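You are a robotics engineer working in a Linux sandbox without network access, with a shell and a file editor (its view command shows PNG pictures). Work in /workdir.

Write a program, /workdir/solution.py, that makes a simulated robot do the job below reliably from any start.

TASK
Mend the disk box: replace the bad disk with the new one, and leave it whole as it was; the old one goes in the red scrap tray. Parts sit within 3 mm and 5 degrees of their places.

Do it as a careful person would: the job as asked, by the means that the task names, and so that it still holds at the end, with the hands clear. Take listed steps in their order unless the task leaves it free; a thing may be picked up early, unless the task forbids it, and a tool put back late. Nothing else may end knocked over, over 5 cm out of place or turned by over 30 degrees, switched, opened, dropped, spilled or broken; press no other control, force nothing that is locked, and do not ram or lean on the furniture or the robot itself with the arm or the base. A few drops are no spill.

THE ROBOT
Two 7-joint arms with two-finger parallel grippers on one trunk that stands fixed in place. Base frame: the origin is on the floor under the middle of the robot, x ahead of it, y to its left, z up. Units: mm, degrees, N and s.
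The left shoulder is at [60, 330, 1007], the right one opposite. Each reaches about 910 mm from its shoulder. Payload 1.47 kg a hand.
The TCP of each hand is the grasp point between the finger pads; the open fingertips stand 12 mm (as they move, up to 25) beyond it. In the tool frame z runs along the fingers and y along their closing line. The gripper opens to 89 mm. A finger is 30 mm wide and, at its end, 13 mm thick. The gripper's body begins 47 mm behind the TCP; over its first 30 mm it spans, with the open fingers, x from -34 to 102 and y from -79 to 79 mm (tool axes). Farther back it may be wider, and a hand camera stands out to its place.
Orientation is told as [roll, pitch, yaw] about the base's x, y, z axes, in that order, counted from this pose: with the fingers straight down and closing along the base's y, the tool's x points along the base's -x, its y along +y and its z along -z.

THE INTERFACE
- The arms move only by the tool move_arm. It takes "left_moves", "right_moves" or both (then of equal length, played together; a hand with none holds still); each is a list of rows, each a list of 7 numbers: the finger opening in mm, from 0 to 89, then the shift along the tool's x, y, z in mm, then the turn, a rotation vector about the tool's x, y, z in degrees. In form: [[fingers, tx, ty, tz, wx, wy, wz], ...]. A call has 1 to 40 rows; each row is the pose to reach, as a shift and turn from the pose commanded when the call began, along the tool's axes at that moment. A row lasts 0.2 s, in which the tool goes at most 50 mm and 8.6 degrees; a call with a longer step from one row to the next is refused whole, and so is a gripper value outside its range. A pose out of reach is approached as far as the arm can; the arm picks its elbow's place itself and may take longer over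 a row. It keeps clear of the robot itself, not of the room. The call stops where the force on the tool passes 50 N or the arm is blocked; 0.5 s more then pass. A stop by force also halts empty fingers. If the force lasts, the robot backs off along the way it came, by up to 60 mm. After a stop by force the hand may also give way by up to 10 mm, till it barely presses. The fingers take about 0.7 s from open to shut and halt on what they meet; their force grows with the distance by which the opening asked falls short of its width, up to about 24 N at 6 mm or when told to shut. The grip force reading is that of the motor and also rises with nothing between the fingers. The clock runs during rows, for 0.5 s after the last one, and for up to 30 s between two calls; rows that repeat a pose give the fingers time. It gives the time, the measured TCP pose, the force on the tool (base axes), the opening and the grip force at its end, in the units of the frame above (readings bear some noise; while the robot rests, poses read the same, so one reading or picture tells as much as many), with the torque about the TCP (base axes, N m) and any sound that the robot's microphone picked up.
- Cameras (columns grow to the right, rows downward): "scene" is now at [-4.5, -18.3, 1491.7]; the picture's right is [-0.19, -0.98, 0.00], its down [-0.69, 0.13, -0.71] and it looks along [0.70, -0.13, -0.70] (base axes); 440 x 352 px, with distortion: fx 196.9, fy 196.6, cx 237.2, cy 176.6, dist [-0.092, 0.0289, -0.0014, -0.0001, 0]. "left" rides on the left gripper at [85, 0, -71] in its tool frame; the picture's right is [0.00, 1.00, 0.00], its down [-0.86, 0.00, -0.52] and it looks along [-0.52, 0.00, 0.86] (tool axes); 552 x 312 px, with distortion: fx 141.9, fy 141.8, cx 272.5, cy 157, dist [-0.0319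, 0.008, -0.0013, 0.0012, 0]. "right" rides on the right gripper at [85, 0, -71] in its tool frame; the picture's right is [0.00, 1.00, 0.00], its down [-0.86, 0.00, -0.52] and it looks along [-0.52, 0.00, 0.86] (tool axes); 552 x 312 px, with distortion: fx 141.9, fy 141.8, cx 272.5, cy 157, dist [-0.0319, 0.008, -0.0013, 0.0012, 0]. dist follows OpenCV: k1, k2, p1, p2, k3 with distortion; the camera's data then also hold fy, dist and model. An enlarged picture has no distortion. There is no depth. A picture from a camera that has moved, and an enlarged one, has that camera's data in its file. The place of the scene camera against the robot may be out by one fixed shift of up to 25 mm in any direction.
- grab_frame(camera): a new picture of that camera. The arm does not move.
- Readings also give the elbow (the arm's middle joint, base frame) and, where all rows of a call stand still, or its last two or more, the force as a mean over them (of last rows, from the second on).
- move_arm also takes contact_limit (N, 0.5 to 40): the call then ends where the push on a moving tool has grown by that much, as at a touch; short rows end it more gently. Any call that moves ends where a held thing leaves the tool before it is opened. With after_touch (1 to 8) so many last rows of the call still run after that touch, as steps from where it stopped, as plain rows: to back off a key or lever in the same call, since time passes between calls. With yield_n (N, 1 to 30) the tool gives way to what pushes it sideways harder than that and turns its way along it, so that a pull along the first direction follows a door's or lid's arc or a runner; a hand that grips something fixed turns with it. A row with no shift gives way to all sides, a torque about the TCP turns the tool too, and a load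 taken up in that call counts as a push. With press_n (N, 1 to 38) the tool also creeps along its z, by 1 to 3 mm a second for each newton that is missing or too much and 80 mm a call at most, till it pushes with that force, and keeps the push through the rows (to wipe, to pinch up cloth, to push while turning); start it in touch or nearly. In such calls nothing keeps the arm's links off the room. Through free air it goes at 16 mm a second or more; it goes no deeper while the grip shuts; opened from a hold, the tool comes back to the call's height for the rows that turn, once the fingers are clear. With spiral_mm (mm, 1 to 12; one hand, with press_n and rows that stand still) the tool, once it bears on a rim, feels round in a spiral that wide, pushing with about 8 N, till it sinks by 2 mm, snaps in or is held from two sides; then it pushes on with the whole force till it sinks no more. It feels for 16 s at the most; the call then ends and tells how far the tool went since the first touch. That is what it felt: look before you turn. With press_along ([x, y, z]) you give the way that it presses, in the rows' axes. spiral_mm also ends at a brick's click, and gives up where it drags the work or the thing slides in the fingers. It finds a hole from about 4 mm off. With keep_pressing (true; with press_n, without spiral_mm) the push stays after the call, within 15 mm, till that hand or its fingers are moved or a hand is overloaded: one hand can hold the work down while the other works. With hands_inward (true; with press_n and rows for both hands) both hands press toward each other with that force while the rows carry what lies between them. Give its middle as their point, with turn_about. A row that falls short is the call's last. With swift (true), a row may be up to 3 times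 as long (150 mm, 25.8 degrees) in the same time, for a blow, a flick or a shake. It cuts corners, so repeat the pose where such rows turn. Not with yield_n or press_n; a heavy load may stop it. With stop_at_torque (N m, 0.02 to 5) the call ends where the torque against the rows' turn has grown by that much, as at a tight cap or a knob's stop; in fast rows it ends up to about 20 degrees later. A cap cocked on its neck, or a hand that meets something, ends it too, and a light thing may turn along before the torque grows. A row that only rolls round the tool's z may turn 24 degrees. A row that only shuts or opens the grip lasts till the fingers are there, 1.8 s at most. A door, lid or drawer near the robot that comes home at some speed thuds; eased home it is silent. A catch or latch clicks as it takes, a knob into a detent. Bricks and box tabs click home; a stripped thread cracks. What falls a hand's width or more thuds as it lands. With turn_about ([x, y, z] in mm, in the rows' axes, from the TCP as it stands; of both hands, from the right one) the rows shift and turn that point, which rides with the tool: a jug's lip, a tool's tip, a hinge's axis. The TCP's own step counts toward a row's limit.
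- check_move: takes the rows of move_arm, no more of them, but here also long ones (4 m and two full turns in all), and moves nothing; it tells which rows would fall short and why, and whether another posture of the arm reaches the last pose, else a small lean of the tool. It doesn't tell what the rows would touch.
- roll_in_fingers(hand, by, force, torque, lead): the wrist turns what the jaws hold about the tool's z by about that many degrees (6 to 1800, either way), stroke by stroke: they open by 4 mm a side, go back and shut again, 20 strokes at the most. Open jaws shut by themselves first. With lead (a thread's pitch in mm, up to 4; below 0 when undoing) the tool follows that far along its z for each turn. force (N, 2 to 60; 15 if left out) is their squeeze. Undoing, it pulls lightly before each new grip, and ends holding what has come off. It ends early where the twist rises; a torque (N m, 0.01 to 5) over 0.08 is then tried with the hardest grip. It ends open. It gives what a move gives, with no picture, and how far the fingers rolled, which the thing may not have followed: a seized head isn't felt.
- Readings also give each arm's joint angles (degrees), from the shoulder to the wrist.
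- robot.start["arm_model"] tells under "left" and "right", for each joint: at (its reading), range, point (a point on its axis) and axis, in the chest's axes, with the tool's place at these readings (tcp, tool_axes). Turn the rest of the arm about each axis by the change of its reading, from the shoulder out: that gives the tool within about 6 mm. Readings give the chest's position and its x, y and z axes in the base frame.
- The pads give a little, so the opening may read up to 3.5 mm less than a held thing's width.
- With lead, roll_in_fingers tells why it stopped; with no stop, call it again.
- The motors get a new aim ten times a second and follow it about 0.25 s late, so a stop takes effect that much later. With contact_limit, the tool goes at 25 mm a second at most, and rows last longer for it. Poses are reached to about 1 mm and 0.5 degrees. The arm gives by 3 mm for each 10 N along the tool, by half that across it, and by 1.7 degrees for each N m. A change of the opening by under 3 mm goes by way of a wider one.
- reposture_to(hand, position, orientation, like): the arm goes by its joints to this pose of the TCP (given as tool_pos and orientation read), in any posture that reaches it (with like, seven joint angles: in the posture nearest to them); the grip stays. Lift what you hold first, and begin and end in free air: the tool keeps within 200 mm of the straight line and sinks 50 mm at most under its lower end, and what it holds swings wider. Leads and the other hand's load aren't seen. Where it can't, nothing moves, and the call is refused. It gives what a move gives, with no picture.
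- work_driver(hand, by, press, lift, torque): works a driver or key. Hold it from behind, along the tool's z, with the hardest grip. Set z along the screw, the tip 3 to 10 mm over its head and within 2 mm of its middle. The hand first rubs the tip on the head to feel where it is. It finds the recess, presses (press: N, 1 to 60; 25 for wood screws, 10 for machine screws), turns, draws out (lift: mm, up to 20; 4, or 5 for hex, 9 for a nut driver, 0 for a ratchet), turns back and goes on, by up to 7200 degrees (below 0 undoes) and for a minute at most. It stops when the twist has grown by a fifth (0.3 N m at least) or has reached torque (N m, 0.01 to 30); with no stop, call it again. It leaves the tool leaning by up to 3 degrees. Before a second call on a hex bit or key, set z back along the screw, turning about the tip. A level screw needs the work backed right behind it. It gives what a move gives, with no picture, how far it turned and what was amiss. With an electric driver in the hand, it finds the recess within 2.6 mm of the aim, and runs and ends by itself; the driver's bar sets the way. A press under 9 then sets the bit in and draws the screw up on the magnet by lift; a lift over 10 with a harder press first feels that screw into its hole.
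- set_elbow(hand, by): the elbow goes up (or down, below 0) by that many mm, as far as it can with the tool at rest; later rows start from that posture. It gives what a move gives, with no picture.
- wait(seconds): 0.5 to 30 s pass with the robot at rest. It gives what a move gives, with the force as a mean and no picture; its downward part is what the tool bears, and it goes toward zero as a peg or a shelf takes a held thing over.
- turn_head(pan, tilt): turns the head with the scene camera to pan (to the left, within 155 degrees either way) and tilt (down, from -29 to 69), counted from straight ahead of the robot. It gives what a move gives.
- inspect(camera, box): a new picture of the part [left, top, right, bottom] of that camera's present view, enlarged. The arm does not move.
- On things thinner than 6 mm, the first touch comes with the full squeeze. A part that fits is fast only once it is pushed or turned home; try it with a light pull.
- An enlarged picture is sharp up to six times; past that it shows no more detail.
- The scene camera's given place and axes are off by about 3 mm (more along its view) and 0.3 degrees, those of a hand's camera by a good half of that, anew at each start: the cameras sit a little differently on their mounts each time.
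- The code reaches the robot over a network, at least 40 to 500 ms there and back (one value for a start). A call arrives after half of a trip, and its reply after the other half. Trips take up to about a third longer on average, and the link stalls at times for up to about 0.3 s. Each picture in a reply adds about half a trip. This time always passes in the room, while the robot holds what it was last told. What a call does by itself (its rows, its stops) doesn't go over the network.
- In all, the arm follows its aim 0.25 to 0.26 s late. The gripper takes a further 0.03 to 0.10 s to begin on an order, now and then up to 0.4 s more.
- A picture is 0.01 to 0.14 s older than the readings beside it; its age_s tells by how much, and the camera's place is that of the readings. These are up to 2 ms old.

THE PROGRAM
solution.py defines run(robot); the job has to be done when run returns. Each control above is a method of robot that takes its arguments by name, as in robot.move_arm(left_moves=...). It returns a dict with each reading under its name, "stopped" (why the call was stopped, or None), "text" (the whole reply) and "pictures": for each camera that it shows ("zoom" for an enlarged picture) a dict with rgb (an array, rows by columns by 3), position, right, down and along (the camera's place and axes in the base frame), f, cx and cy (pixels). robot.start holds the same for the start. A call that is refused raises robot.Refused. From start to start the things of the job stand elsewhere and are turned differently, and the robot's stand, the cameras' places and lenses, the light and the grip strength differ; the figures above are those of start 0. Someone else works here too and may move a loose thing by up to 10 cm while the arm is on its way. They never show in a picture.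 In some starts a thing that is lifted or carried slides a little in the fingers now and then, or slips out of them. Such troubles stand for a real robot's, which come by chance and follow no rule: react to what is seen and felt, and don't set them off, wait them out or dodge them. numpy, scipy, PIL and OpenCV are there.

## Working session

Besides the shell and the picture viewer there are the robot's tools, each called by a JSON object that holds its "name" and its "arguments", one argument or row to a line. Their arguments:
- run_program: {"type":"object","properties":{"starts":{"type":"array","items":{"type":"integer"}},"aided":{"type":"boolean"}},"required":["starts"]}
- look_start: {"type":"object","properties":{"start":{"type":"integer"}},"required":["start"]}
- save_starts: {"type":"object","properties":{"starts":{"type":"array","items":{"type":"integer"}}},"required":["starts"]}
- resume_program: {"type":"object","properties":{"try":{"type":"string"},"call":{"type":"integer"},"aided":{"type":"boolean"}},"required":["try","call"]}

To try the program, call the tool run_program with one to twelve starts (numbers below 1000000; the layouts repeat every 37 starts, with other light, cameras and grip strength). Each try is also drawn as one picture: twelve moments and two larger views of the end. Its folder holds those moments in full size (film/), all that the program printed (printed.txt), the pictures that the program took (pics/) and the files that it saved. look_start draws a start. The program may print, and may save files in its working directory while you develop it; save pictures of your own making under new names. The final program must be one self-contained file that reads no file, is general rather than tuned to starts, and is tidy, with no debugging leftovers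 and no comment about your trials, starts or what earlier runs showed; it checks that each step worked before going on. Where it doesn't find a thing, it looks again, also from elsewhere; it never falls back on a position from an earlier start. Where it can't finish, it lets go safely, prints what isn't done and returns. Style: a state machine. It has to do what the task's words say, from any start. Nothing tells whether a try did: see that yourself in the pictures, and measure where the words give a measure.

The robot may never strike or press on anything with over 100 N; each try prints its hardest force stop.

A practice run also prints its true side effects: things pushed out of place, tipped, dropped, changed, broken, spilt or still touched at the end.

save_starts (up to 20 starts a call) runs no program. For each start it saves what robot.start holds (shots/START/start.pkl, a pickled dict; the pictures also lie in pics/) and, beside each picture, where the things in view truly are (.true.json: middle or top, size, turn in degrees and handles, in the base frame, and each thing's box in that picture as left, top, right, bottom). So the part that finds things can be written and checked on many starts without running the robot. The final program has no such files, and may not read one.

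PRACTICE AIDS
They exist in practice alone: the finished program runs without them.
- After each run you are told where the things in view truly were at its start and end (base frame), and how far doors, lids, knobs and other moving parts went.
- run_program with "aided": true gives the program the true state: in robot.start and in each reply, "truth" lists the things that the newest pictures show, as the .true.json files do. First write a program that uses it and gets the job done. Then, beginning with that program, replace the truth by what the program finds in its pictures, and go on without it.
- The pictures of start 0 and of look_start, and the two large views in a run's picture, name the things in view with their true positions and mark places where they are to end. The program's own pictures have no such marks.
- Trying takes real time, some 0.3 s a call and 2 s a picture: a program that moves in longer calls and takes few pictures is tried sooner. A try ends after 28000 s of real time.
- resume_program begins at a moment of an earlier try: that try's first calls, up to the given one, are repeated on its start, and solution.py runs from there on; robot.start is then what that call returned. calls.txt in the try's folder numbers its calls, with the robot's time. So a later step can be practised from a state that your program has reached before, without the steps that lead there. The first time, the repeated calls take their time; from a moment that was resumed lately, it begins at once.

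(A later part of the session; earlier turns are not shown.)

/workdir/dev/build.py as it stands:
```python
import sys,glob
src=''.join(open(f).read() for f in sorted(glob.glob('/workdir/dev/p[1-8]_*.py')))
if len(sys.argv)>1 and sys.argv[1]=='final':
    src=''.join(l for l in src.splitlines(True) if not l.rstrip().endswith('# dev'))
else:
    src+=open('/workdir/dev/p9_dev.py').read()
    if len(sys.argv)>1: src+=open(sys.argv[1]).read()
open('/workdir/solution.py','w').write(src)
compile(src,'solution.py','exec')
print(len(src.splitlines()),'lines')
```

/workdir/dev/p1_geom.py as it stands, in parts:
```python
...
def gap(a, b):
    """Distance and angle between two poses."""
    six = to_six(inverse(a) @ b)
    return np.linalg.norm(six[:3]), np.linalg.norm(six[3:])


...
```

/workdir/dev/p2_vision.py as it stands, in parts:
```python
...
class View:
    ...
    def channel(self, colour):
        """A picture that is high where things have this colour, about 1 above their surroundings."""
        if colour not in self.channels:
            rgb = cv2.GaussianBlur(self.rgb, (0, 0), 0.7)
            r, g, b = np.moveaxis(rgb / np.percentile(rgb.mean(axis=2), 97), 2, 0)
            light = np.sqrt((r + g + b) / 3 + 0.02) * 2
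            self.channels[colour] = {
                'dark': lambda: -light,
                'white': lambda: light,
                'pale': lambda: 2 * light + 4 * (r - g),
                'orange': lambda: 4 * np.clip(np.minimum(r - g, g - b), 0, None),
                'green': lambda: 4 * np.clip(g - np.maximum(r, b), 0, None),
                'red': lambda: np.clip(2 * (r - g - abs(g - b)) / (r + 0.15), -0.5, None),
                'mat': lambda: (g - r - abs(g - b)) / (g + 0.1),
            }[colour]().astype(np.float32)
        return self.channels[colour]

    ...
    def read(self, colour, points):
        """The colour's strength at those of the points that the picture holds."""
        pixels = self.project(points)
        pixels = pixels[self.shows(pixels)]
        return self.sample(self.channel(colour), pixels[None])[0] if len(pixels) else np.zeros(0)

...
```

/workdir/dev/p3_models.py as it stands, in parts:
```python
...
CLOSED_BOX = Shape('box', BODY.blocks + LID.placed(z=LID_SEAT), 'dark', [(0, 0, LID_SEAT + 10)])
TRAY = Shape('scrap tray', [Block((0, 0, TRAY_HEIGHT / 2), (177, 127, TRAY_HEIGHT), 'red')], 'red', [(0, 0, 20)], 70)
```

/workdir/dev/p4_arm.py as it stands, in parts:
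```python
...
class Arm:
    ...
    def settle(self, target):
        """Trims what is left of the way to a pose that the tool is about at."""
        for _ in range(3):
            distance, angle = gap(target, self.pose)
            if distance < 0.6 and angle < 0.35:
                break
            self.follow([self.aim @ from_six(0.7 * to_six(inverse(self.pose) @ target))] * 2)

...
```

```bash
cd /workdir; cut -c1-200 runs/011_start1/log.txt
```

```text
    == state clear_view
  1 t4 move_arm n0  [368.9, -345.2, 1104.3] [0.0, 0.0, 0.0] F[-0.6, 0.0, 0.1] w88.9 j[-56, -42, 34, 122, 22, 94, 151] 
        TRUE new disk [775.0, -365.0, 818.0] yaw -90.0 tilt 0
        TRUE disk box lid [725.0, -230.0, 897.0] yaw -90.0 tilt 0
    == state find_box
  2 t11 reposture_to n0  [540.2, -239.5, 1150.1] [-0.1, -15.0, 0.0] F[0.0, 0.3, 0.3] w88.9 j[6, -8, 5, 100, -2, 73, -168] 
        TRUE disk box [725.0, -230.0, 806.0] yaw -90.0 tilt 0
  3 t0 grab_frame
    == state measure_box
  4 t18 move_arm n9  [614.7, -229.1, 1028.0] [0.1, -25.0, 0.6] F[-0.5, -0.4, -0.1] w88.9 j[6, 0, 5, 116, -7, 39, -164] 
        TRUE red scrap tray [715.0, -72.0, 760.0] yaw -90.0 tilt 0
        TRUE leaflet [946.0, -270.0, 873.0] yaw -90.0 tilt 0
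  5 t0 inspect
  6 t22 move_arm n8  [703.1, -227.9, 1019.3] [-0.1, 0.0, -9.4] F[0.7, 0.6, 0.8] w88.9 j[8, 40, 0, 50, 0, 89, -161] 
  7 t0 inspect
  8 t27 move_arm n19  [714.1, -228.8, 988.7] [0.0, -0.1, -89.8] F[0.4, 0.7, -0.3] w88.9 j[13, 43, -10, 51, 6, 85, -84] 
  9 t0 inspect
    box [ 725.2 -229.6  739.9    0.     0.    -0.1] 0.92 mount [-0.   0.9  2.6  0.1 -0.3  0.2]
    == state take_off_lid
 10 t33 move_arm n21  [540.1, -240.8, 1149.5] [0.4, -15.0, -0.4] F[0.0, -0.8, 0.4] w88.9 j[15, -8, -3, 101, -3, 73, -167] 
 11 t0 grab_frame
    place lid -110.00 -150.00
 12 t39 move_arm n21  [724.5, -229.3, 988.8] [0.0, 0.1, -90.1] F[-0.7, 0.6, 0.0] w50.1 j[13, 48, -10, 43, 8, 89, -84] 
 13 t0 inspect
    measure lid [ -0.2   0.1 177.1  -0.2   0.1  -0.1] 0.96 [ -0.1   0.2 177.6   0.    0.   -0.1] 0.96
 14 t41 move_arm n3  [725.2, -229.7, 982.1] [0.0, 0.1, -90.1] F[0.5, -0.1, 0.5] w50.1 j[13, 47, -10, 45, 8, 87, -84] 
 15 t44 move_arm n10 cl5 [725.6, -229.2, 944.8] [0.0, 0.1, -90.0] F[-0.6, -0.1, -0.3] w50.1 j[14, 46, -10, 54, 7, 80, -84] 
 16 t45 move_arm n2  [725.6, -229.6, 943.1] [0.0, 0.1, -90.1] F[-0.6, 0.0, -0.6] w50.1 j[14, 46, -10, 54, 7, 80, -84] 
 17 t46 move_arm n3  [725.3, -229.6, 943.9] [-0.1, 0.0, -90.0] F[1.1, 0.2, 2.0] w17.9 j[14, 46, -10, 54, 7, 80, -84] 
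 18 t0 inspect
    hold lid [ 0.2 -0.   0.6 -0.1 -0.   0.2] 0.92
 19 t49 move_arm n5 cl25 [723.8, -230.0, 957.4] [0.0, 0.0, -90.1] F[0.1, -0.2, -1.4] w17.9 j[13, 45, -10, 52, 7, 82, -84] heard: pop
        TRUE disk box lid [724.0, -231.0, 910.0] yaw -90.0 tilt 0
 20 t52 move_arm n12  [716.8, -229.1, 1007.6] [5.7, -0.3, -89.9] F[0.2, 0.2, -0.4] w17.9 j[15, 36, -11, 61, 5, 77, -83] 
        TRUE disk box lid [721.0, -230.0, 961.0] yaw -90.0 tilt 6
 21 t55 move_arm n13  [615.2, -380.5, 1009.0] [0.1, -0.1, -89.8] F[0.1, -0.3, -1.0] w17.9 j[7, 16, -14, 90, 4, 74, -98] 
        TRUE disk box lid [615.0, -381.0, 962.0] yaw -90.0 tilt 0
 22 t0 inspect
    hold lid [ 0.4  0.4  0.7 -0.2  0.1  0.2] 0.89
 23 t59 move_arm n13  [614.4, -379.4, 834.0] [-0.2, -0.1, -89.8] F[0.1, -0.1, -1.6] w17.9 j[8, 26, -14, 105, 8, 49, -100] 
        TRUE disk box lid [614.0, -380.0, 787.0] yaw -90.0 tilt 0
 24 t62 move_arm n12 cl2.5 [615.2, -379.9, 824.9] [-0.1, 0.0, -89.8] F[0.4, 0.7, 0.1] w17.9 j[7, 27, -14, 106, 8, 47, -101] stopped in row 11 (right hand): the force on the tool changed by as much as 
        TRUE disk box lid [615.0, -380.0, 778.0] yaw -90.0 tilt 0
 25 t64 move_arm n3  [613.9, -380.6, 824.8] [-0.1, 0.0, -89.8] F[0.6, -0.6, 0.2] w50.5 j[7, 26, -14, 106, 8, 47, -101] 
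 26 t66 move_arm n7  [614.4, -379.7, 870.7] [-0.1, 0.0, -89.8] F[0.1, 0.3, -0.2] w50.5 j[8, 22, -14, 104, 7, 53, -100] 
 27 t68 move_arm n3  [616.7, -380.0, 870.4] [-0.1, 0.0, -89.8] F[0.0, 0.1, -0.8] w50.5 j[7, 23, -14, 103, 7, 54, -100] 
 28 t0 inspect
    measure lid [-109.6 -150.2   58.4   -0.1    0.1    0.2] 0.92 [-109.6 -150.    59.     0.     0.     0.2] 0.93
    == state find_bad_disk
 29 t71 move_arm n8  [616.6, -379.5, 974.7] [0.0, 0.0, -89.8] F[-0.8, -0.5, -0.4] w50.5 j[7, 17, -14, 94, 4, 69, -98] 
 30 t73 move_arm n9  [715.6, -230.1, 974.2] [-0.2, 0.0, -90.4] F[0.2, 0.1, 0.9] w50.5 j[13, 43, -9, 53, 6, 83, -83] 
 31 t0 inspect
        TRUE good disk [725.0, -206.0, 826.0] yaw -90.0 tilt 0
        TRUE orange clamp bar [725.0, -230.0, 889.0] yaw -90.0 tilt 0
        TRUE bad disk [725.0, -254.0, 826.0] yaw -90.0 tilt 0
    red (0.00, 0.92)
    == state take_off_bar
 32 t79 move_arm n21  [540.7, -239.0, 1149.8] [0.1, -14.8, -0.2] F[-0.9, 0.0, 0.2] w50.5 j[14, -8, -2, 100, -3, 73, -166] 
 33 t0 grab_frame
    place clamp bar -150.00 0.00
 34 t84 move_arm n21  [725.7, -230.2, 970.9] [0.1, -0.4, -90.0] F[0.1, 0.2, 0.0] w45.0 j[13, 46, -10, 48, 6, 85, -84] 
 35 t0 inspect
    measure clamp bar [  0.2   0.2 172.2  -0.1  -0.   -0. ] 0.96 [  0.2   0.4 172.8   0.    0.   -0.1] 0.96
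 36 t86 move_arm n3  [725.4, -229.2, 963.7] [0.1, 0.1, -90.0] F[-0.1, 0.3, -0.1] w45.0 j[13, 46, -9, 50, 7, 83, -84] 
 37 t89 move_arm n10 cl5 [725.6, -229.2, 925.4] [0.1, 0.1, -90.0] F[0.1, 0.8, 0.1] w45.0 j[13, 45, -9, 57, 7, 76, -84] 
 38 t90 move_arm n2  [724.1, -230.3, 925.4] [0.1, 0.1, -90.0] F[-0.4, -0.7, -0.6] w45.0 j[13, 45, -9, 58, 7, 76, -84] 
 39 t91 move_arm n2  [725.8, -229.9, 926.4] [0.1, -0.4, -90.5] F[-0.5, 1.0, 0.4] w45.0 j[13, 45, -9, 57, 6, 77, -83] 
 40 t92 move_arm n2  [725.6, -229.7, 925.1] [-0.4, 0.2, -90.0] F[0.1, -0.4, 1.4] w45.0 j[13, 46, -9, 56, 7, 77, -84] 
 41 t94 move_arm n3  [725.3, -229.8, 925.4] [-0.5, 0.2, -90.0] F[-0.6, -1.8, 0.1] w21.8 j[13, 46, -9, 56, 7, 78, -84] 
 42 t0 inspect
    hold clamp bar [ 0.1  0.1  0.6 -0.6 -0.1  0.1] 0.95
 43 t97 move_arm n7 cl25 [725.4, -229.1, 943.8] [-0.4, 0.2, -90.0] F[0.4, 0.1, -0.8] w21.8 j[13, 46, -9, 53, 7, 81, -84] heard: pop
        TRUE orange clamp bar [725.0, -230.0, 907.0] yaw -90.0 tilt 0
 44 t100 move_arm n12  [574.7, -229.1, 944.2] [-0.8, -0.2, -90.0] F[0.0, 0.6, 0.0] w21.8 j[22, 12, -12, 105, 2, 63, -80] 
        TRUE orange clamp bar [574.0, -230.0, 908.0] yaw -90.0 tilt 1
 45 t0 inspect
    hold clamp bar [-0.6  0.4  0.9 -0.5 -0.   0.2] 0.95
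 46 t104 move_arm n11  [574.4, -227.7, 812.2] [-0.4, 0.2, -90.0] F[-0.3, 0.2, 0.6] w21.8 j[20, 22, -9, 114, 5, 43, -82] 
        TRUE orange clamp bar [574.0, -228.0, 776.0] yaw -90.0 tilt 0
 47 t107 move_arm n13 cl2.5 [575.7, -229.4, 800.1] [-0.4, 0.2, -90.0] F[0.0, 0.1, 0.7] w21.8 j[19, 24, -9, 114, 6, 41, -83] stopped in row 13 (right hand): the force on the tool changed by as much as 
        TRUE orange clamp bar [576.0, -230.0, 764.0] yaw -90.0 tilt 0
 48 t109 move_arm n3  [575.7, -229.4, 800.1] [-0.4, 0.2, -90.0] F[-0.8, 0.9, -0.4] w45.2 j[19, 24, -9, 114, 6, 41, -83] 
 49 t111 move_arm n7  [576.7, -228.3, 845.6] [-0.4, 0.2, -90.0] F[0.1, 0.5, -0.5] w45.2 j[20, 19, -9, 113, 4, 48, -82] 
 50 t112 move_arm n3  [576.4, -229.1, 845.8] [0.1, -0.4, -90.0] F[-0.1, 0.4, 0.1] w45.2 j[20, 19, -9, 113, 3, 47, -81] 
 51 t0 inspect
    measure clamp bar [-149.2    0.    47.1    0.1    0.    -0.1] 0.96 [-149.2    0.2   47.6    0.     0.    -0.1] 0.96
    == state scrap_bad_disk
 52 t116 move_arm n9  [575.1, -228.0, 975.6] [0.1, -0.4, -90.0] F[-1.3, 0.5, -0.2] w45.2 j[20, 10, -9, 103, 1, 66, -79] 
 53 t121 move_arm n21  [540.5, -241.2, 1149.5] [0.2, -14.7, -0.3] F[-0.5, -0.7, -0.2] w45.2 j[20, -8, -8, 100, -4, 73, -166] 
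 54 t0 grab_frame
    tray [-10.7 156.4   0.    0.    0.    1.1] 0.73
 55 t125 move_arm n12  [722.4, -254.0, 974.9] [-0.3, -10.0, -0.1] F[0.7, 0.4, 1.1] w38.2 j[13, 32, -8, 74, 3, 63, -175] 
 56 t127 move_arm n4  [721.6, -253.5, 945.5] [-0.2, -10.0, -0.1] F[-0.4, 0.3, 0.0] w38.2 j[13, 32, -8, 78, 3, 59, -175] 
 57 t0 inspect
    measure bad disk [ -2.3 -23.9 162.4  -0.1   1.1  -0.2] 0.86 [ -0.3 -24.2 159.4   0.    0.   -0.2] 0.66
 58 t129 move_arm n3  [720.0, -253.4, 941.9] [-0.1, -9.1, -0.1] F[-0.5, 0.9, 0.3] w38.2 j[13, 33, -8, 78, 4, 60, -175] 
 59 t132 move_arm n10 cl5 [720.5, -253.2, 904.3] [-0.1, -9.1, -0.2] F[0.0, 0.2, 0.0] w38.2 j[12, 34, -7, 81, 4, 54, -175] 
 60 t133 move_arm n2  [719.6, -254.1, 904.7] [0.0, -8.6, -0.2] F[0.5, 0.0, -1.5] w38.2 j[12, 35, -7, 81, 4, 55, -175] 
 61 t134 move_arm n2  [719.7, -254.2, 904.7] [0.0, -8.9, -0.5] F[0.5, 0.5, -0.3] w38.2 j[12, 34, -7, 81, 4, 55, -174] 
 62 t135 move_arm n2  [719.9, -252.8, 904.2] [0.0, -8.9, -0.5] F[0.9, -0.3, -0.3] w38.2 j[12, 34, -7, 81, 3, 55, -174] 
 63 t137 move_arm n3  [719.9, -253.6, 904.3] [-0.3, -8.9, -0.4] F[-0.2, -2.4, 0.4] w20.0 j[12, 35, -7, 81, 3, 55, -174] heard: pop
 64 t0 inspect
    hold bad disk [ 0.3  0.5  1.2 -0.2 -0.4  0. ] 0.86
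 65 t140 move_arm n9 cl25 [720.6, -253.3, 930.6] [-0.4, -8.5, -0.3] F[0.7, 0.0, -4.5] w20.0 j[12, 34, -7, 78, 3, 59, -174] 
        TRUE bad disk [725.0, -254.0, 852.0] yaw -90.0 tilt 1
 66 t145 move_arm n18  [720.0, -254.5, 1064.9] [-0.4, -8.6, -0.3] F[-0.4, 0.2, -3.9] w20.0 j[10, 35, -6, 54, 2, 82, -174] 
        TRUE bad disk [725.0, -255.0, 986.0] yaw -90.0 tilt 0
 67 t0 inspect
    hold bad disk [ 0.2  0.8  1.3 -0.2 -0.7  0.1] 0.86
 68 t152 move_arm n26  [653.2, -70.8, 1008.2] [50.0, -6.2, -96.1] F[0.7, 0.1, -3.2] w20.0 j[55, 14, -29, 109, -56, 28, -12] 
        TRUE bad disk [713.0, -76.0, 957.0] yaw -179.0 tilt 49
 69 t0 grab_frame
    tray again [-10.1 159.8   0.    0.    0.    0.3] 0.95
 70 t155 move_arm n9  [653.9, -66.8, 886.6] [55.0, -5.5, -97.3] F[-0.4, -0.1, -3.9] w20.0 j[63, 31, -40, 110, -81, 17, 23] 
        TRUE bad disk [718.0, -72.0, 841.0] yaw -180.0 tilt 54
 71 t158 move_arm n12  [640.6, -67.2, 815.4] [68.0, -3.6, -98.2] F[0.2, 0.1, -3.5] w20.0 j[70, 43, -41, 111, -110, 27, 67] 
        TRUE bad disk [713.0, -73.0, 785.0] yaw -179.0 tilt 67
 72 t160 move_arm n11 cl2.5 [640.9, -66.6, 809.0] [68.7, -3.3, -98.3] F[0.5, 0.8, -3.0] w20.0 j[70, 45, -41, 110, -111, 28, 69] stopped in row 7 (right hand): the force on the tool changed by as much 
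        TRUE bad disk [714.0, -72.0, 780.0] yaw -180.0 tilt 68
 73 t162 move_arm n3  [641.0, -66.6, 808.7] [68.2, -3.3, -98.3] F[-0.6, -0.5, -0.8] w30.0 j[70, 44, -41, 110, -111, 28, 69] 
        TRUE bad disk [713.0, -72.0, 777.0] yaw -180.0 tilt 70
 74 t165 move_arm n11  [599.1, -67.3, 825.7] [68.2, -3.3, -98.3] F[-0.5, -0.3, -0.1] w29.4 j[76, 37, -42, 119, -110, 32, 68] 
        TRUE bad disk [704.0, -72.0, 754.0] yaw 8.0 tilt 90
 75 t167 move_arm n10  [600.6, -66.7, 986.0] [68.1, -3.3, -98.2] F[0.3, -0.1, -0.8] w29.4 j[82, 12, -49, 122, -98, 35, 36] 
 76 t173 move_arm n24  [539.2, -239.3, 1150.6] [0.2, -15.2, -0.4] F[0.7, -0.4, -0.3] w29.4 j[101, -34, -63, 98, -40, 85, -140] 
 77 t176 reposture_to n0  [540.0, -239.9, 1149.5] [-0.1, -15.2, 0.2] F[-0.3, 0.2, 0.7] w29.4 j[13, -9, -1, 101, -3, 72, -167] 
 78 t0 grab_frame
 79 t0 inspect
    == state fit_new_disk
 80 t178 move_arm n3  [539.1, -240.5, 1151.2] [-0.1, -14.8, 0.1] F[0.5, 0.0, -0.8] w29.4 j[13, -8, -1, 100, -3, 73, -167] 
 81 t0 grab_frame
    search new disk (([  47.6 -137.   152.     0.     0.     0. ], 0.35), ([  48.6 -137.4  152.     0.     0.     0. ], 0.34), ([-71.4 202.8 152.    0.    0.    4. ], 0.22))
 82 t184 move_arm n14  [766.6, -366.8, 973.7] [0.1, -19.7, -0.4] F[0.6, -0.2, 0.3] w37.8 j[-17, 34, 20, 76, -13, 51, -175] 
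 83 t185 move_arm n4  [767.2, -366.6, 940.5] [0.1, -19.7, -0.4] F[0.2, -0.6, 0.2] w37.8 j[-17, 36, 19, 79, -14, 46, -175] 
 84 t0 inspect
    measure new disk [  49.8 -135.1  152.6    0.     0.3   -0. ] 0.94 [  50.5 -135.1  152.     0.     0.    -0. ] 0.94
 85 t187 move_arm n3  [768.7, -364.5, 932.5] [0.0, -20.3, -0.4] F[-0.4, 0.1, -0.5] w37.8 j[-17, 36, 19, 80, -14, 44, -174] 
 86 t190 move_arm n10 cl5 [769.6, -364.8, 892.9] [0.0, -20.1, 0.1] F[0.1, 0.4, 0.6] w37.8 j[-17, 39, 19, 82, -16, 40, -174] 
 87 t191 move_arm n2  [769.3, -364.6, 895.6] [0.1, -20.2, 0.1] F[0.3, -0.7, 0.5] w37.8 j[-17, 38, 19, 82, -15, 40, -174] 
 88 t192 move_arm n2  [769.2, -364.7, 894.9] [0.1, -19.7, -0.4] F[-0.6, 0.2, -0.3] w37.8 j[-17, 39, 19, 82, -15, 41, -173] 
 89 t194 move_arm n2  [769.1, -364.8, 895.4] [0.0, -20.2, -0.4] F[0.4, -0.1, 0.4] w37.8 j[-17, 38, 18, 82, -16, 40, -173] 
 90 t195 move_arm n3  [769.0, -364.7, 895.0] [0.0, -20.2, -0.3] F[-0.2, -0.8, 0.3] w19.8 j[-17, 38, 18, 82, -16, 40, -173] 
        TRUE new disk [775.0, -365.0, 819.0] yaw -90.0 tilt 0
 91 t0 inspect
    hold new disk [-0.4  0.6  0.1 -0.   0.3  0. ] 0.94
 92 t198 move_arm n4 cl25 [769.3, -365.1, 904.8] [0.1, -20.1, -0.4] F[0.4, 0.1, -4.6] w19.8 j[-17, 38, 19, 82, -15, 41, -173] 
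        TRUE new disk [775.0, -365.0, 828.0] yaw -90.0 tilt 0
 93 t202 move_arm n20  [769.1, -365.9, 1062.7] [0.0, -20.1, 0.1] F[-0.5, -0.3, -3.5] w19.8 j[-18, 35, 26, 61, -16, 65, -175] 
        TRUE new disk [775.0, -366.0, 986.0] yaw -90.0 tilt 0
 94 t0 inspect
    hold new disk [0.  0.2 0.  0.  0.3 0.1] 0.94
 95 t206 move_arm n12  [719.2, -254.4, 1061.8] [0.0, -20.1, 0.2] F[0.9, -0.4, -4.0] w19.8 j[-14, 23, 28, 79, -16, 60, -164] 
        TRUE new disk [725.0, -254.0, 985.0] yaw -90.0 tilt 0
 96 t208 move_arm n6  [719.0, -254.8, 1026.0] [0.0, -20.1, 0.1] F[-0.5, -0.7, -4.3] w19.8 j[-15, 24, 28, 85, -17, 54, -163] 
        TRUE new disk [725.0, -255.0, 950.0] yaw -90.0 tilt 0
 97 t0 inspect
        TRUE new disk [725.0, -255.0, 949.0] yaw -90.0 tilt 0
    hold new disk [ 0.   0.5 -0.1 -0.   0.3  0.1] 0.94
 98 t210 move_arm n3  [719.7, -253.8, 1026.7] [-0.1, -20.6, -0.3] F[0.3, 0.7, -3.8] w19.8 j[-14, 23, 28, 85, -17, 53, -162] 
        TRUE new disk [726.0, -254.0, 950.0] yaw -90.0 tilt 0
 99 t211 move_arm n2  [719.9, -254.0, 1025.9] [0.0, -20.4, 0.1] F[0.3, 0.0, -3.1] w19.8 j[-15, 24, 28, 85, -17, 53, -163] 
        TRUE new disk [726.0, -254.0, 949.0] yaw -90.0 tilt 0
100 t213 move_arm n2  [718.9, -253.8, 1026.5] [-0.1, -20.4, 0.2] F[-0.6, 0.6, -3.6] w19.8 j[-15, 23, 28, 85, -17, 53, -163] 
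        TRUE new disk [725.0, -254.0, 950.0] yaw -90.0 tilt 0
101 t221 move_arm n38 cl5 [719.1, -254.0, 913.2] [0.0, -20.0, 0.1] F[-0.3, 0.5, -3.7] w19.8 j[-14, 29, 25, 95, -22, 39, -158] 
        TRUE new disk [725.0, -254.0, 836.0] yaw -90.0 tilt 0
102 t0 inspect
        TRUE new disk [725.0, -254.0, 837.0] yaw -90.0 tilt 0
    hold new disk [-0.2  0.3  0.1  0.   0.2  0.1] 0.94
103 t226 move_arm n19 cl14 [719.2, -254.1, 902.3] [0.0, -20.2, 0.1] F[-0.5, 1.1, 8.0] w19.8 j[-14, 30, 24, 96, -23, 37, -157] heard: snap
        TRUE new disk [725.0, -254.0, 826.0] yaw -90.0 tilt 0
    pushed new disk [ 0.3 -0.2 -0.1  0.   0.   0.1] heard: snap
104 t229 move_arm n3  [719.1, -254.0, 902.2] [0.0, -20.2, 0.1] F[0.2, 0.2, 0.0] w37.7 j[-14, 30, 24, 96, -23, 37, -157] 
105 t231 move_arm n7  [718.4, -253.5, 938.7] [0.0, -20.2, 0.1] F[0.2, -0.5, -0.2] w37.7 j[-14, 27, 26, 94, -21, 41, -159] 
106 t232 move_arm n3  [719.4, -253.6, 946.9] [0.0, -20.1, -0.4] F[-0.5, -1.1, 0.2] w37.7 j[-14, 27, 26, 93, -21, 43, -159] 
107 t0 inspect
    measure new disk [ -0.3 -24.1 159.5   0.1   0.3   0.1] 0.94 [ -0.1 -24.1 159.4   0.    0.    0.1] 0.94
    == state fit_bar
108 t235 move_arm n4  [719.3, -254.5, 976.5] [0.0, -20.2, -0.4] F[0.1, 0.4, -0.1] w37.7 j[-15, 25, 27, 90, -19, 47, -160] 
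109 t240 move_arm n21  [576.8, -229.0, 975.3] [-0.1, -0.1, -90.1] F[0.7, -0.3, -0.9] w44.6 j[-6, 11, 18, 102, -4, 67, -76] 
110 t242 move_arm n7  [574.9, -230.9, 845.7] [-0.1, -0.1, -90.1] F[0.2, 0.0, 0.1] w44.6 j[-5, 19, 17, 113, -7, 47, -73] 
111 t0 inspect
    measure clamp bar [-149.4    0.3   47.3    0.2    0.1   -0.1] 0.96 [-149.4    0.4   47.6    0.     0.    -0.1] 0.96
112 t244 move_arm n3  [575.6, -229.5, 838.6] [-0.1, -0.1, -90.1] F[0.2, -0.1, 0.3] w44.6 j[-4, 20, 17, 113, -8, 46, -73] 
113 t247 move_arm n10 cl5 [575.6, -228.2, 801.2] [-0.1, -0.2, -90.5] F[-0.8, 0.6, -0.1] w44.6 j[-3, 24, 16, 114, -10, 42, -71] 
114 t248 move_arm n2  [575.2, -228.7, 800.1] [0.0, 0.2, -90.2] F[0.0, 0.9, 0.9] w44.6 j[-4, 24, 16, 115, -9, 41, -72] 
115 t249 move_arm n2  [576.3, -229.4, 799.8] [0.0, 0.2, -90.2] F[-0.3, 0.4, 0.5] w44.6 j[-4, 24, 16, 114, -9, 41, -72] 
116 t250 move_arm n2  [575.3, -229.1, 800.3] [0.0, -0.4, -90.2] F[0.5, 0.2, -0.1] w44.6 j[-3, 24, 15, 114, -10, 41, -71] 
117 t252 move_arm n3  [575.5, -229.1, 800.4] [0.0, -0.3, -90.2] F[0.9, -0.4, 0.5] w21.9 j[-3, 24, 15, 114, -10, 41, -71] 
118 t0 inspect
    hold clamp bar [-0.2  0.2  0.2 -0.1  0.7  0.1] 0.95
119 t254 move_arm n4 cl25 [575.4, -228.6, 811.6] [0.0, -0.3, -90.2] F[0.9, 0.1, -0.6] w21.9 j[-4, 23, 16, 114, -9, 43, -71] 
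        TRUE orange clamp bar [575.0, -229.0, 775.0] yaw -90.0 tilt 0
120 t258 move_arm n11  [575.1, -228.5, 944.9] [0.0, -0.8, -90.2] F[-1.0, -0.5, -0.5] w21.9 j[-5, 12, 18, 106, -5, 62, -74] 
        TRUE orange clamp bar [575.0, -229.0, 908.0] yaw -90.0 tilt 0
121 t0 inspect
    hold clamp bar [-0.4  0.3  0.9  0.   0.5  0.1] 0.95
122 t262 move_arm n14  [725.1, -229.3, 944.0] [0.0, -0.8, -90.2] F[-0.2, -0.4, -0.4] w21.9 j[1, 46, 14, 54, -11, 80, -76] 
        TRUE orange clamp bar [725.0, -230.0, 907.0] yaw -90.0 tilt 0
123 t263 move_arm n3  [725.0, -228.2, 942.5] [0.0, -0.5, -89.8] F[0.4, -0.7, -0.5] w21.9 j[1, 46, 15, 54, -11, 80, -76] 
        TRUE orange clamp bar [725.0, -229.0, 906.0] yaw -90.0 tilt 0
124 t0 inspect
    hold clamp bar [-0.9  0.3  1.1 -0.   0.4  0.1] 0.95
125 t265 move_arm n3  [725.0, -228.5, 942.0] [0.0, -0.5, -89.8] F[-0.5, 0.7, 0.3] w21.9 j[1, 46, 15, 54, -11, 80, -76] 
        TRUE orange clamp bar [725.0, -229.0, 905.0] yaw -90.0 tilt 0
126 t266 move_arm n2  [725.2, -228.7, 943.7] [0.0, -0.5, -89.8] F[0.8, 0.0, 0.1] w21.9 j[1, 46, 15, 54, -11, 80, -76] 
        TRUE orange clamp bar [725.0, -229.0, 907.0] yaw -90.0 tilt 0
127 t268 move_arm n2  [725.1, -228.4, 943.2] [0.0, -0.2, -90.1] F[-0.3, -0.6, -0.2] w21.9 j[1, 46, 15, 54, -11, 80, -76] 
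        TRUE orange clamp bar [725.0, -229.0, 906.0] yaw -90.0 tilt 0
128 t269 move_arm n2 cl5 [724.8, -229.4, 938.0] [0.0, -0.2, -90.1] F[-0.2, 0.3, 0.5] w21.9 j[0, 46, 15, 55, -11, 79, -76] 
        TRUE orange clamp bar [725.0, -230.0, 901.0] yaw -90.0 tilt 0
129 t0 inspect
    hold clamp bar [-0.2  0.3  0.9 -0.   0.5  0.1] 0.95
130 t274 move_arm n20 cl14 [725.2, -229.5, 925.4] [0.1, -0.3, -90.1] F[-3.6, -0.6, 8.5] w21.9 j[0, 46, 15, 57, -11, 77, -76] heard: snap
        TRUE orange clamp bar [725.0, -230.0, 889.0] yaw -90.0 tilt 0
    pushed clamp bar [ 0.3 -0.1 -1.2  0.2 -0.1 -0.1] heard: snap
131 t276 move_arm n3  [725.3, -229.6, 925.4] [0.0, -0.3, -90.1] F[-0.1, 0.4, -0.1] w44.8 j[0, 46, 15, 57, -11, 77, -76] 
132 t278 move_arm n7  [724.6, -229.0, 963.2] [0.0, -0.3, -90.1] F[-0.2, -0.7, 0.3] w44.8 j[1, 46, 14, 50, -11, 83, -76] 
133 t280 move_arm n3  [725.5, -229.4, 970.5] [0.0, -0.3, -90.1] F[0.1, -0.4, -0.1] w44.8 j[1, 47, 14, 48, -11, 85, -77] 
134 t0 inspect
    measure clamp bar [ -0.1   0.  172.6  -0.   -0.1  -0.2] 0.96 [ -0.1   0.1 172.8   0.    0.   -0.2] 0.96
    == state fit_lid
135 t283 move_arm n9  [615.3, -381.0, 973.8] [0.0, -0.2, -90.1] F[0.3, 0.0, -0.3] w50.1 j[-17, 17, 14, 94, -4, 68, -92] 
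136 t285 move_arm n6  [614.7, -379.9, 871.3] [0.0, -0.3, -90.1] F[0.4, 0.2, -0.5] w50.1 j[-16, 22, 13, 104, -6, 53, -90] 
137 t0 inspect
    measure lid [-109.5 -150.4   58.4   -0.1    0.     0.1] 0.93 [-109.5 -150.2   59.     0.     0.     0.1] 0.93
138 t287 move_arm n3  [615.7, -379.0, 863.7] [0.0, 0.0, -89.8] F[0.1, -0.1, -0.4] w50.1 j[-16, 23, 13, 104, -6, 52, -90] 
139 t290 move_arm n10 cl5 [615.3, -379.1, 824.6] [0.0, 0.1, -89.8] F[0.5, -0.2, 0.2] w50.1 j[-16, 26, 12, 106, -7, 47, -90] 
140 t291 move_arm n2  [615.1, -380.3, 824.8] [0.1, 0.0, -89.8] F[0.7, -0.5, 1.0] w50.1 j[-16, 26, 12, 106, -7, 47, -90] 
141 t292 move_arm n2  [615.1, -379.2, 824.5] [0.1, 0.0, -90.3] F[-0.1, 0.5, 0.2] w50.1 j[-16, 26, 12, 106, -7, 47, -89] 
142 t294 move_arm n2  [616.1, -379.4, 825.3] [-0.2, 0.1, -89.9] F[0.6, -0.4, -0.8] w50.1 j[-16, 27, 12, 105, -7, 48, -90] 
143 t296 move_arm n3  [616.1, -379.5, 825.6] [-0.2, 0.1, -89.9] F[0.7, 0.5, -0.3] w18.1 j[-16, 27, 12, 105, -7, 48, -90] 
        TRUE disk box lid [616.0, -380.0, 778.0] yaw -90.0 tilt 0
144 t0 inspect
    hold lid [-0.2  0.2  1.2 -0.3  0.1  0.2] 0.90
145 t298 move_arm n4 cl25 [615.3, -379.7, 837.0] [-0.2, 0.1, -89.9] F[0.0, -0.3, -1.3] w18.1 j[-16, 25, 12, 105, -7, 49, -90] 
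        TRUE disk box lid [615.0, -381.0, 789.0] yaw -90.0 tilt 0
146 t301 move_arm n13  [615.6, -378.8, 1007.7] [-0.3, -0.4, -89.9] F[-0.2, -0.5, -2.3] w18.1 j[-16, 16, 14, 89, -4, 74, -92] 
        TRUE disk box lid [616.0, -380.0, 960.0] yaw -90.0 tilt 0
147 t0 inspect
    hold lid [-0.3  0.4  1.3 -0.2  0.1  0.1] 0.88
148 t306 move_arm n17  [716.1, -228.5, 1008.1] [5.7, -0.2, -90.0] F[0.2, 0.1, -2.0] w18.1 j[0, 36, 16, 61, -11, 77, -76] 
        TRUE disk box lid [721.0, -230.0, 960.0] yaw -90.0 tilt 6
149 t307 move_arm n3  [716.1, -229.8, 1009.4] [5.7, -0.2, -90.0] F[-0.3, 0.8, -1.5] w18.1 j[0, 36, 16, 61, -11, 77, -76] 
        TRUE disk box lid [721.0, -231.0, 962.0] yaw -90.0 tilt 6
150 t0 inspect
    hold lid [-0.1  0.3  1.4 -0.1 -0.1  0.1] 0.87
151 t309 move_arm n3  [716.2, -228.8, 1009.1] [5.8, 0.3, -90.0] F[0.0, -1.0, -0.8] w18.1 j[0, 36, 16, 61, -10, 77, -76] 
        TRUE disk box lid [721.0, -230.0, 962.0] yaw -90.0 tilt 6
152 t310 move_arm n2  [716.0, -229.8, 1008.8] [5.8, 0.3, -90.0] F[-0.2, 0.5, -0.6] w18.1 j[0, 36, 16, 61, -10, 77, -76] 
        TRUE disk box lid [721.0, -230.0, 961.0] yaw -90.0 tilt 6
153 t315 move_arm n18 cl5 [724.2, -229.4, 956.0] [0.3, 0.0, -90.1] F[0.3, 0.1, -0.8] w18.1 j[0, 45, 15, 53, -11, 81, -76] 
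        TRUE disk box lid [725.0, -230.0, 908.0] yaw -90.0 tilt 0
154 t0 inspect
    hold lid [-0.4  0.3  1.4 -0.1 -0.1  0.1] 0.89
155 t317 move_arm n2  [725.4, -229.7, 955.4] [-0.2, 0.1, -90.1] F[-0.2, -0.5, -0.8] w18.1 j[1, 47, 15, 51, -11, 83, -76] 
156 t318 move_arm n2  [725.5, -229.5, 955.3] [-0.3, 0.1, -89.6] F[0.4, 0.2, -1.2] w18.1 j[1, 47, 15, 51, -11, 83, -77] 
        TRUE disk box lid [725.0, -230.0, 907.0] yaw -90.0 tilt 0
157 t319 move_arm n2  [725.6, -229.4, 956.1] [-0.2, 0.1, -90.1] F[-0.2, -0.6, -1.3] w18.1 j[1, 47, 15, 50, -11, 83, -76] 
        TRUE disk box lid [725.0, -230.0, 908.0] yaw -90.0 tilt 0
158 t324 move_arm n20 cl14 [724.9, -229.1, 945.8] [0.0, 0.1, -90.1] F[-1.1, 0.3, 11.0] w18.1 j[0, 46, 15, 54, -11, 80, -76] 
        TRUE disk box lid [725.0, -230.0, 898.0] yaw -90.0 tilt 0
    pushed lid [-0.   0.1  0.9  0.  -0.1 -0.1] 
159 t327 move_arm n3  [725.1, -229.1, 945.9] [-0.2, 0.1, -90.1] F[0.2, -0.2, 0.0] w50.2 j[0, 46, 15, 53, -11, 81, -76] 
160 t329 move_arm n7  [724.7, -229.3, 981.7] [-0.2, 0.1, -90.1] F[0.4, -0.1, 0.4] w50.2 j[2, 48, 15, 44, -11, 88, -77] heard: snap
161 t330 move_arm n3  [724.5, -229.8, 989.3] [0.3, 0.0, -90.1] F[-0.2, -0.4, 0.7] w50.2 j[2, 47, 15, 44, -11, 88, -77] 
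162 t0 inspect
    measure lid [ -0.2   0.  178.6  -0.1   0.1  -0.3] 0.97 [ -0.2  -0.2 177.6   0.    0.   -0.3] 0.91
    == state finish
163 t336 move_arm n21  [539.3, -239.4, 1150.8] [-0.2, -15.1, 0.4] F[0.1, 1.1, 0.2] w50.2 j[-12, -9, 21, 101, 1, 73, -171] 
164 t0 grab_frame
```

View /workdir/runs/011_start1/film.png

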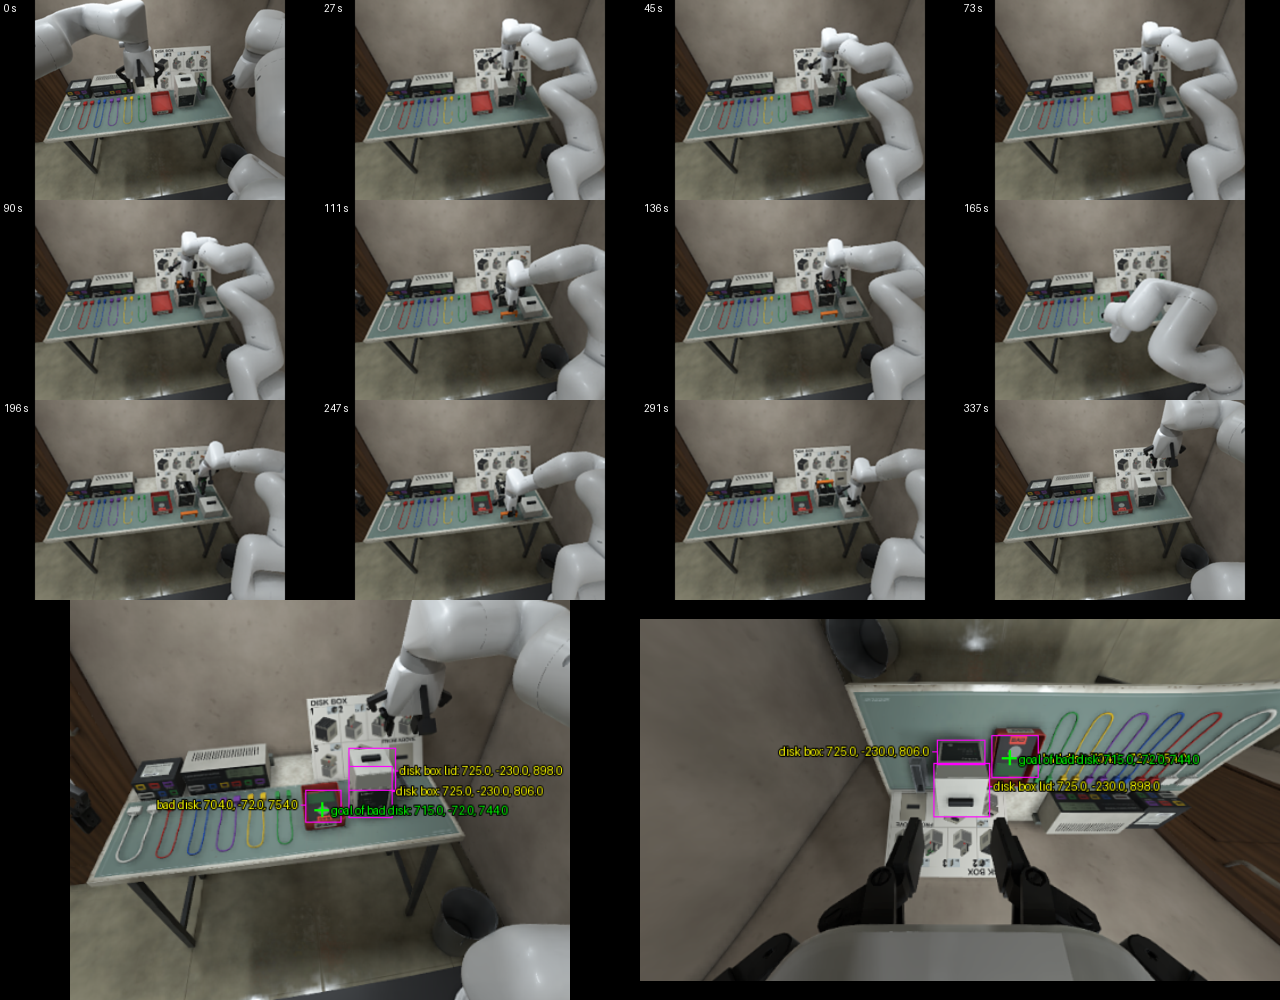

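```bash
cd /workdir/dev; python3 - <<'E'
s=open('p2_vision.py').read()
s=s.replace("""                'red': lambda: np.clip(2 * (r - g - abs(g - b)) / (r + 0.15), -0.5, None),""","""                'red': lambda: 3 * np.clip(r - g - abs(g - b), 0, None),
                'tray': lambda: np.clip(2 * (r - g - abs(g - b)) / (r + 0.15), -0.5, None),""")
open('p2_vision.py','w').write(s)
s=open('p3_models.py').read()
s=s.replace("TRAY_HEIGHT), 'red')], 'red',","TRAY_HEIGHT), 'tray')], 'tray',")
open('p3_models.py','w').write(s)
s=open('p4_arm.py').read()
s=s.replace("""        for _ in range(3):
            distance, angle = gap(target, self.pose)
            if distance < 0.6 and angle < 0.35:""","""        for _ in range(2):
            distance, angle = gap(target, self.pose)
            if distance < 1.0 and angle < 0.6:""")
open('p4_arm.py','w').write(s)
E
python3 build.py
```

```text
1002 lines
```

{"name": "run_program", "arguments": {
  "starts": [0,2,3,4,5,6,7,8,9,10,11],
  "aided": true
}}

```text
start 0: the program ran to its end; ended at 263 s after 128 calls; force stops 0; side effects: none; picture: runs/012_start0/film.png
truly, at the start (base frame, mm): new disk middle [725.0, -315.0, 818.0], turned -90.0 degrees; disk box lid middle [675.0, -180.0, 897.0], turned -90.0 degrees; scrap tray top [665.0, -22.0, 744.0], turned -90.0 degrees; green lead middle [625.0, 108.0, 743.0]; red scrap tray middle [665.0, -22.0, 760.0], turned -90.0 degrees; yellow lead middle [625.0, 200.0, 743.0]; green plug middle [748.0, 88.0, 747.0], turned -90.0 degrees; green plug middle [748.0, 128.0, 747.0], turned -90.0 degrees; disk box middle [675.0, -180.0, 806.0], turned -90.0 degrees; yellow plug middle [748.0, 178.0, 747.0], turned -90.0 degrees; purple lead middle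 [625.0, 294.0, 743.0]; yellow plug middle [748.0, 222.0, 747.0], turned -90.0 degrees
truly, at the end (base frame, mm): good disk middle [675.0, -156.0, 826.0], turned -90.0 degrees; new disk middle [736.0, -427.0, 750.0], turned 109.0 degrees; orange clamp bar middle [525.0, -180.0, 764.0], turned -90.0 degrees; disk box lid middle [565.0, -331.0, 778.0], turned -90.0 degrees; bad disk middle [653.0, -22.0, 754.0], turned 8.0 degrees; scrap tray top [664.0, -22.0, 744.0], turned -90.0 degrees; disk box middle [675.0, -180.0, 806.0], turned -90.0 degrees
fit_new_disk: it slipped out of the fingers
fit_new_disk: the new disk was not found
fit_new_disk: the new disk was not found
fit_new_disk: the new disk was not found
Not done: fit_new_disk

start 2: the program ran to its end; ended at 283 s after 141 calls; force stops 0; side effects: none; picture: runs/012_start2/film.png
truly, at the start (base frame, mm): new disk middle [725.0, -365.0, 818.0], turned -90.0 degrees; disk box lid middle [675.0, -230.0, 897.0], turned -90.0 degrees; scrap tray top [665.0, -72.0, 744.0], turned -90.0 degrees
truly, at the end (base frame, mm): new disk middle [675.0, -254.0, 826.0], turned -90.0 degrees; disk box lid middle [675.0, -230.0, 898.0], turned -90.0 degrees; bad disk middle [647.0, -66.0, 754.0], turned 5.0 degrees; scrap tray top [658.0, -72.0, 744.0], turned -90.0 degrees; disk box middle [675.0, -230.0, 806.0], turned -90.0 degrees; red scrap tray middle [658.0, -72.0, 760.0], turned -90.0 degrees
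The disk box is mended.

start 3: the program ran to its end; ended at 354 s after 156 calls; force stops 0; side effects: none; picture: runs/012_start3/film.png
truly, at the start (base frame, mm): new disk middle [725.0, -315.0, 818.0], turned -90.0 degrees; disk box lid middle [675.0, -180.0, 897.0], turned -90.0 degrees; scrap tray top [665.0, -22.0, 744.0], turned -90.0 degrees; green lead middle [625.0, 108.0, 743.0]; red scrap tray middle [665.0, -22.0, 760.0], turned -90.0 degrees; yellow lead middle [625.0, 200.0, 743.0]; disk box middle [675.0, -180.0, 806.0], turned -90.0 degrees
truly, at the end (base frame, mm): new disk middle [675.0, -204.0, 826.0], turned -90.0 degrees; disk box lid middle [675.0, -180.0, 897.0], turned -90.0 degrees; bad disk middle [650.0, -22.0, 772.0], turned 179.0 degrees; scrap tray top [664.0, -23.0, 744.0], turned -90.0 degrees; disk box middle [675.0, -180.0, 806.0], turned -90.0 degrees
fit_lid: the fingers did not close on the lid
The disk box is mended.

start 4: the program ran to its end; ended at 377 s after 178 calls; force stops 0; side effects: none; picture: runs/012_start4/film.png
truly, at the start (base frame, mm): new disk middle [725.0, -315.0, 818.0], turned -90.0 degrees; disk box lid middle [675.0, -180.0, 897.0], turned -90.0 degrees; scrap tray top [665.0, -22.0, 744.0], turned -90.0 degrees; green lead middle [625.0, 108.0, 743.0]; yellow lead middle [625.0, 200.0, 743.0]; red scrap tray middle [665.0, -22.0, 760.0], turned -90.0 degrees; disk box middle [675.0, -180.0, 806.0], turned -90.0 degrees; green plug middle [748.0, 88.0, 747.0], turned -90.0 degrees
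truly, at the end (base frame, mm): new disk middle [675.0, -204.0, 826.0], turned -90.0 degrees; disk box lid middle [675.0, -180.0, 897.0], turned -90.0 degrees; bad disk middle [648.0, -20.0, 772.0], turned 180.0 degrees; scrap tray top [662.0, -23.0, 744.0], turned -90.0 degrees; disk box middle [675.0, -180.0, 806.0], turned -90.0 degrees
take_off_lid: it slipped out of the fingers
fit_new_disk: it slipped out of the fingers
fit_lid: it slipped out of the fingers
The disk box is mended.

start 5: the program ran to its end; ended at 282 s after 144 calls; force stops 0; side effects: none; picture: runs/012_start5/film.png
truly, at the start (base frame, mm): new disk middle [725.0, -365.0, 818.0], turned -90.0 degrees; disk box lid middle [675.0, -230.0, 897.0], turned -90.0 degrees; scrap tray top [665.0, -72.0, 744.0], turned -90.0 degrees; disk box middle [675.0, -230.0, 806.0], turned -90.0 degrees; green lead middle [625.0, 58.0, 743.0]; yellow lead middle [625.0, 150.0, 743.0]
truly, at the end (base frame, mm): new disk middle [675.0, -254.0, 826.0], turned -90.0 degrees; disk box lid middle [675.0, -231.0, 898.0], turned -90.0 degrees; bad disk middle [652.0, -70.0, 754.0], turned 8.0 degrees; scrap tray top [664.0, -73.0, 744.0], turned -90.0 degrees; disk box middle [675.0, -230.0, 806.0], turned -90.0 degrees
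The disk box is mended.

start 6: the program ran to its end; ended at 325 s after 147 calls; force stops 0; side effects: none; picture: runs/012_start6/film.png
truly, at the start (base frame, mm): new disk middle [725.0, -315.0, 818.0], turned -90.0 degrees; disk box lid middle [675.0, -180.0, 897.0], turned -90.0 degrees; scrap tray top [665.0, -22.0, 744.0], turned -90.0 degrees; disk box middle [675.0, -180.0, 806.0], turned -90.0 degrees; green lead middle [625.0, 108.0, 743.0]; red scrap tray middle [665.0, -22.0, 760.0], turned -90.0 degrees
truly, at the end (base frame, mm): new disk middle [675.0, -204.0, 826.0], turned -90.0 degrees; disk box lid middle [675.0, -180.0, 898.0], turned -90.0 degrees; bad disk middle [649.0, -23.0, 772.0], turned -180.0 degrees; scrap tray top [664.0, -22.0, 744.0], turned -90.0 degrees; disk box middle [675.0, -180.0, 806.0], turned -90.0 degrees
The disk box is mended.

start 7: the program ran to its end; ended at 305 s after 145 calls; force stops 0; side effects: none; picture: runs/012_start7/film.png
truly, at the start (base frame, mm): new disk middle [725.0, -315.0, 818.0], turned -90.0 degrees; disk box lid middle [675.0, -180.0, 897.0], turned -90.0 degrees; scrap tray top [665.0, -22.0, 744.0], turned -90.0 degrees
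truly, at the end (base frame, mm): new disk middle [675.0, -204.0, 826.0], turned -90.0 degrees; disk box lid middle [675.0, -180.0, 898.0], turned -90.0 degrees; bad disk middle [649.0, -19.0, 754.0], turned -2.0 degrees; scrap tray top [661.0, -23.0, 744.0], turned -90.0 degrees; disk box middle [675.0, -180.0, 806.0], turned -90.0 degrees
The disk box is mended.

start 8: the program ran to its end; ended at 295 s after 145 calls; force stops 0; side effects: none; picture: runs/012_start8/film.png
truly, at the start (base frame, mm): new disk middle [725.0, -315.0, 818.0], turned -90.0 degrees; disk box lid middle [675.0, -180.0, 897.0], turned -90.0 degrees; scrap tray top [665.0, -22.0, 744.0], turned -90.0 degrees; green lead middle [625.0, 108.0, 743.0]; red scrap tray middle [665.0, -22.0, 760.0], turned -90.0 degrees; yellow lead middle [625.0, 200.0, 743.0]; disk box middle [675.0, -180.0, 806.0], turned -90.0 degrees
truly, at the end (base frame, mm): new disk middle [675.0, -204.0, 826.0], turned -90.0 degrees; disk box lid middle [675.0, -180.0, 898.0], turned -90.0 degrees; bad disk middle [648.0, -20.0, 754.0], turned 5.0 degrees; scrap tray top [661.0, -23.0, 744.0], turned -90.0 degrees; disk box middle [675.0, -180.0, 806.0], turned -90.0 degrees
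The disk box is mended.

start 9: the program ran to its end; ended at 323 s after 141 calls; force stops 0; side effects: none; picture: runs/012_start9/film.png
truly, at the start (base frame, mm): new disk middle [725.0, -365.0, 818.0], turned -90.0 degrees; disk box lid middle [675.0, -230.0, 897.0], turned -90.0 degrees; scrap tray top [665.0, -72.0, 744.0], turned -90.0 degrees; green lead middle [625.0, 58.0, 743.0]; disk box middle [675.0, -230.0, 806.0], turned -90.0 degrees; red scrap tray middle [665.0, -72.0, 760.0], turned -90.0 degrees; yellow lead middle [625.0, 150.0, 743.0]; green plug middle [747.0, 38.0, 747.0], turned -90.0 degrees; purple lead middle [624.0, 244.0, 743.0]
truly, at the end (base frame, mm): new disk middle [675.0, -254.0, 826.0], turned -90.0 degrees; disk box lid middle [675.0, -230.0, 898.0], turned -90.0 degrees; bad disk middle [655.0, -72.0, 754.0], turned 8.0 degrees; scrap tray top [665.0, -72.0, 744.0], turned -90.0 degrees; disk box middle [675.0, -230.0, 806.0], turned -90.0 degrees
The disk box is mended.

start 10: the program ran to its end; ended at 267 s after 141 calls; force stops 0; side effects: none; picture: runs/012_start10/film.png
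truly, at the start (base frame, mm): new disk middle [725.0, -415.0, 818.0], turned -90.0 degrees; disk box lid middle [675.0, -280.0, 897.0], turned -90.0 degrees; scrap tray top [665.0, -122.0, 744.0], turned -90.0 degrees; green lead middle [625.0, 8.0, 743.0]; yellow lead middle [625.0, 100.0, 743.0]; red scrap tray middle [665.0, -122.0, 760.0], turned -90.0 degrees; purple lead middle [625.0, 194.0, 743.0]; green plug middle [747.0, -12.0, 747.0], turned -90.0 degrees; green plug middle [747.0, 28.0, 747.0], turned -90.0 degrees; yellow plug middle [748.0, 78.0, 747.0], turned -90.0 degrees; disk box middle [675.0, -280.0, 806.0], turned -90.0 degrees
truly, at the end (base frame, mm): new disk middle [675.0, -304.0, 826.0], turned -90.0 degrees; disk box lid middle [675.0, -280.0, 898.0], turned -90.0 degrees; bad disk middle [652.0, -119.0, 754.0], turned 2.0 degrees; scrap tray top [664.0, -123.0, 744.0], turned -90.0 degrees; disk box middle [675.0, -280.0, 806.0], turned -90.0 degrees; red scrap tray middle [664.0, -123.0, 760.0], turned -90.0 degrees
The disk box is mended.

start 11: the program ran to its end; ended at 300 s after 145 calls; force stops 0; side effects: none; picture: runs/012_start11/film.png
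truly, at the start (base frame, mm): new disk middle [725.0, -365.0, 818.0], turned -90.0 degrees; disk box lid middle [675.0, -230.0, 897.0], turned -90.0 degrees; scrap tray top [665.0, -72.0, 744.0], turned -90.0 degrees
truly, at the end (base frame, mm): new disk middle [675.0, -254.0, 826.0], turned -90.0 degrees; disk box lid middle [675.0, -230.0, 898.0], turned -90.0 degrees; bad disk middle [653.0, -70.0, 754.0], turned 6.0 degrees; scrap tray top [666.0, -72.0, 744.0], turned -90.0 degrees; disk box middle [675.0, -230.0, 806.0], turned -90.0 degrees
The disk box is mended.
```

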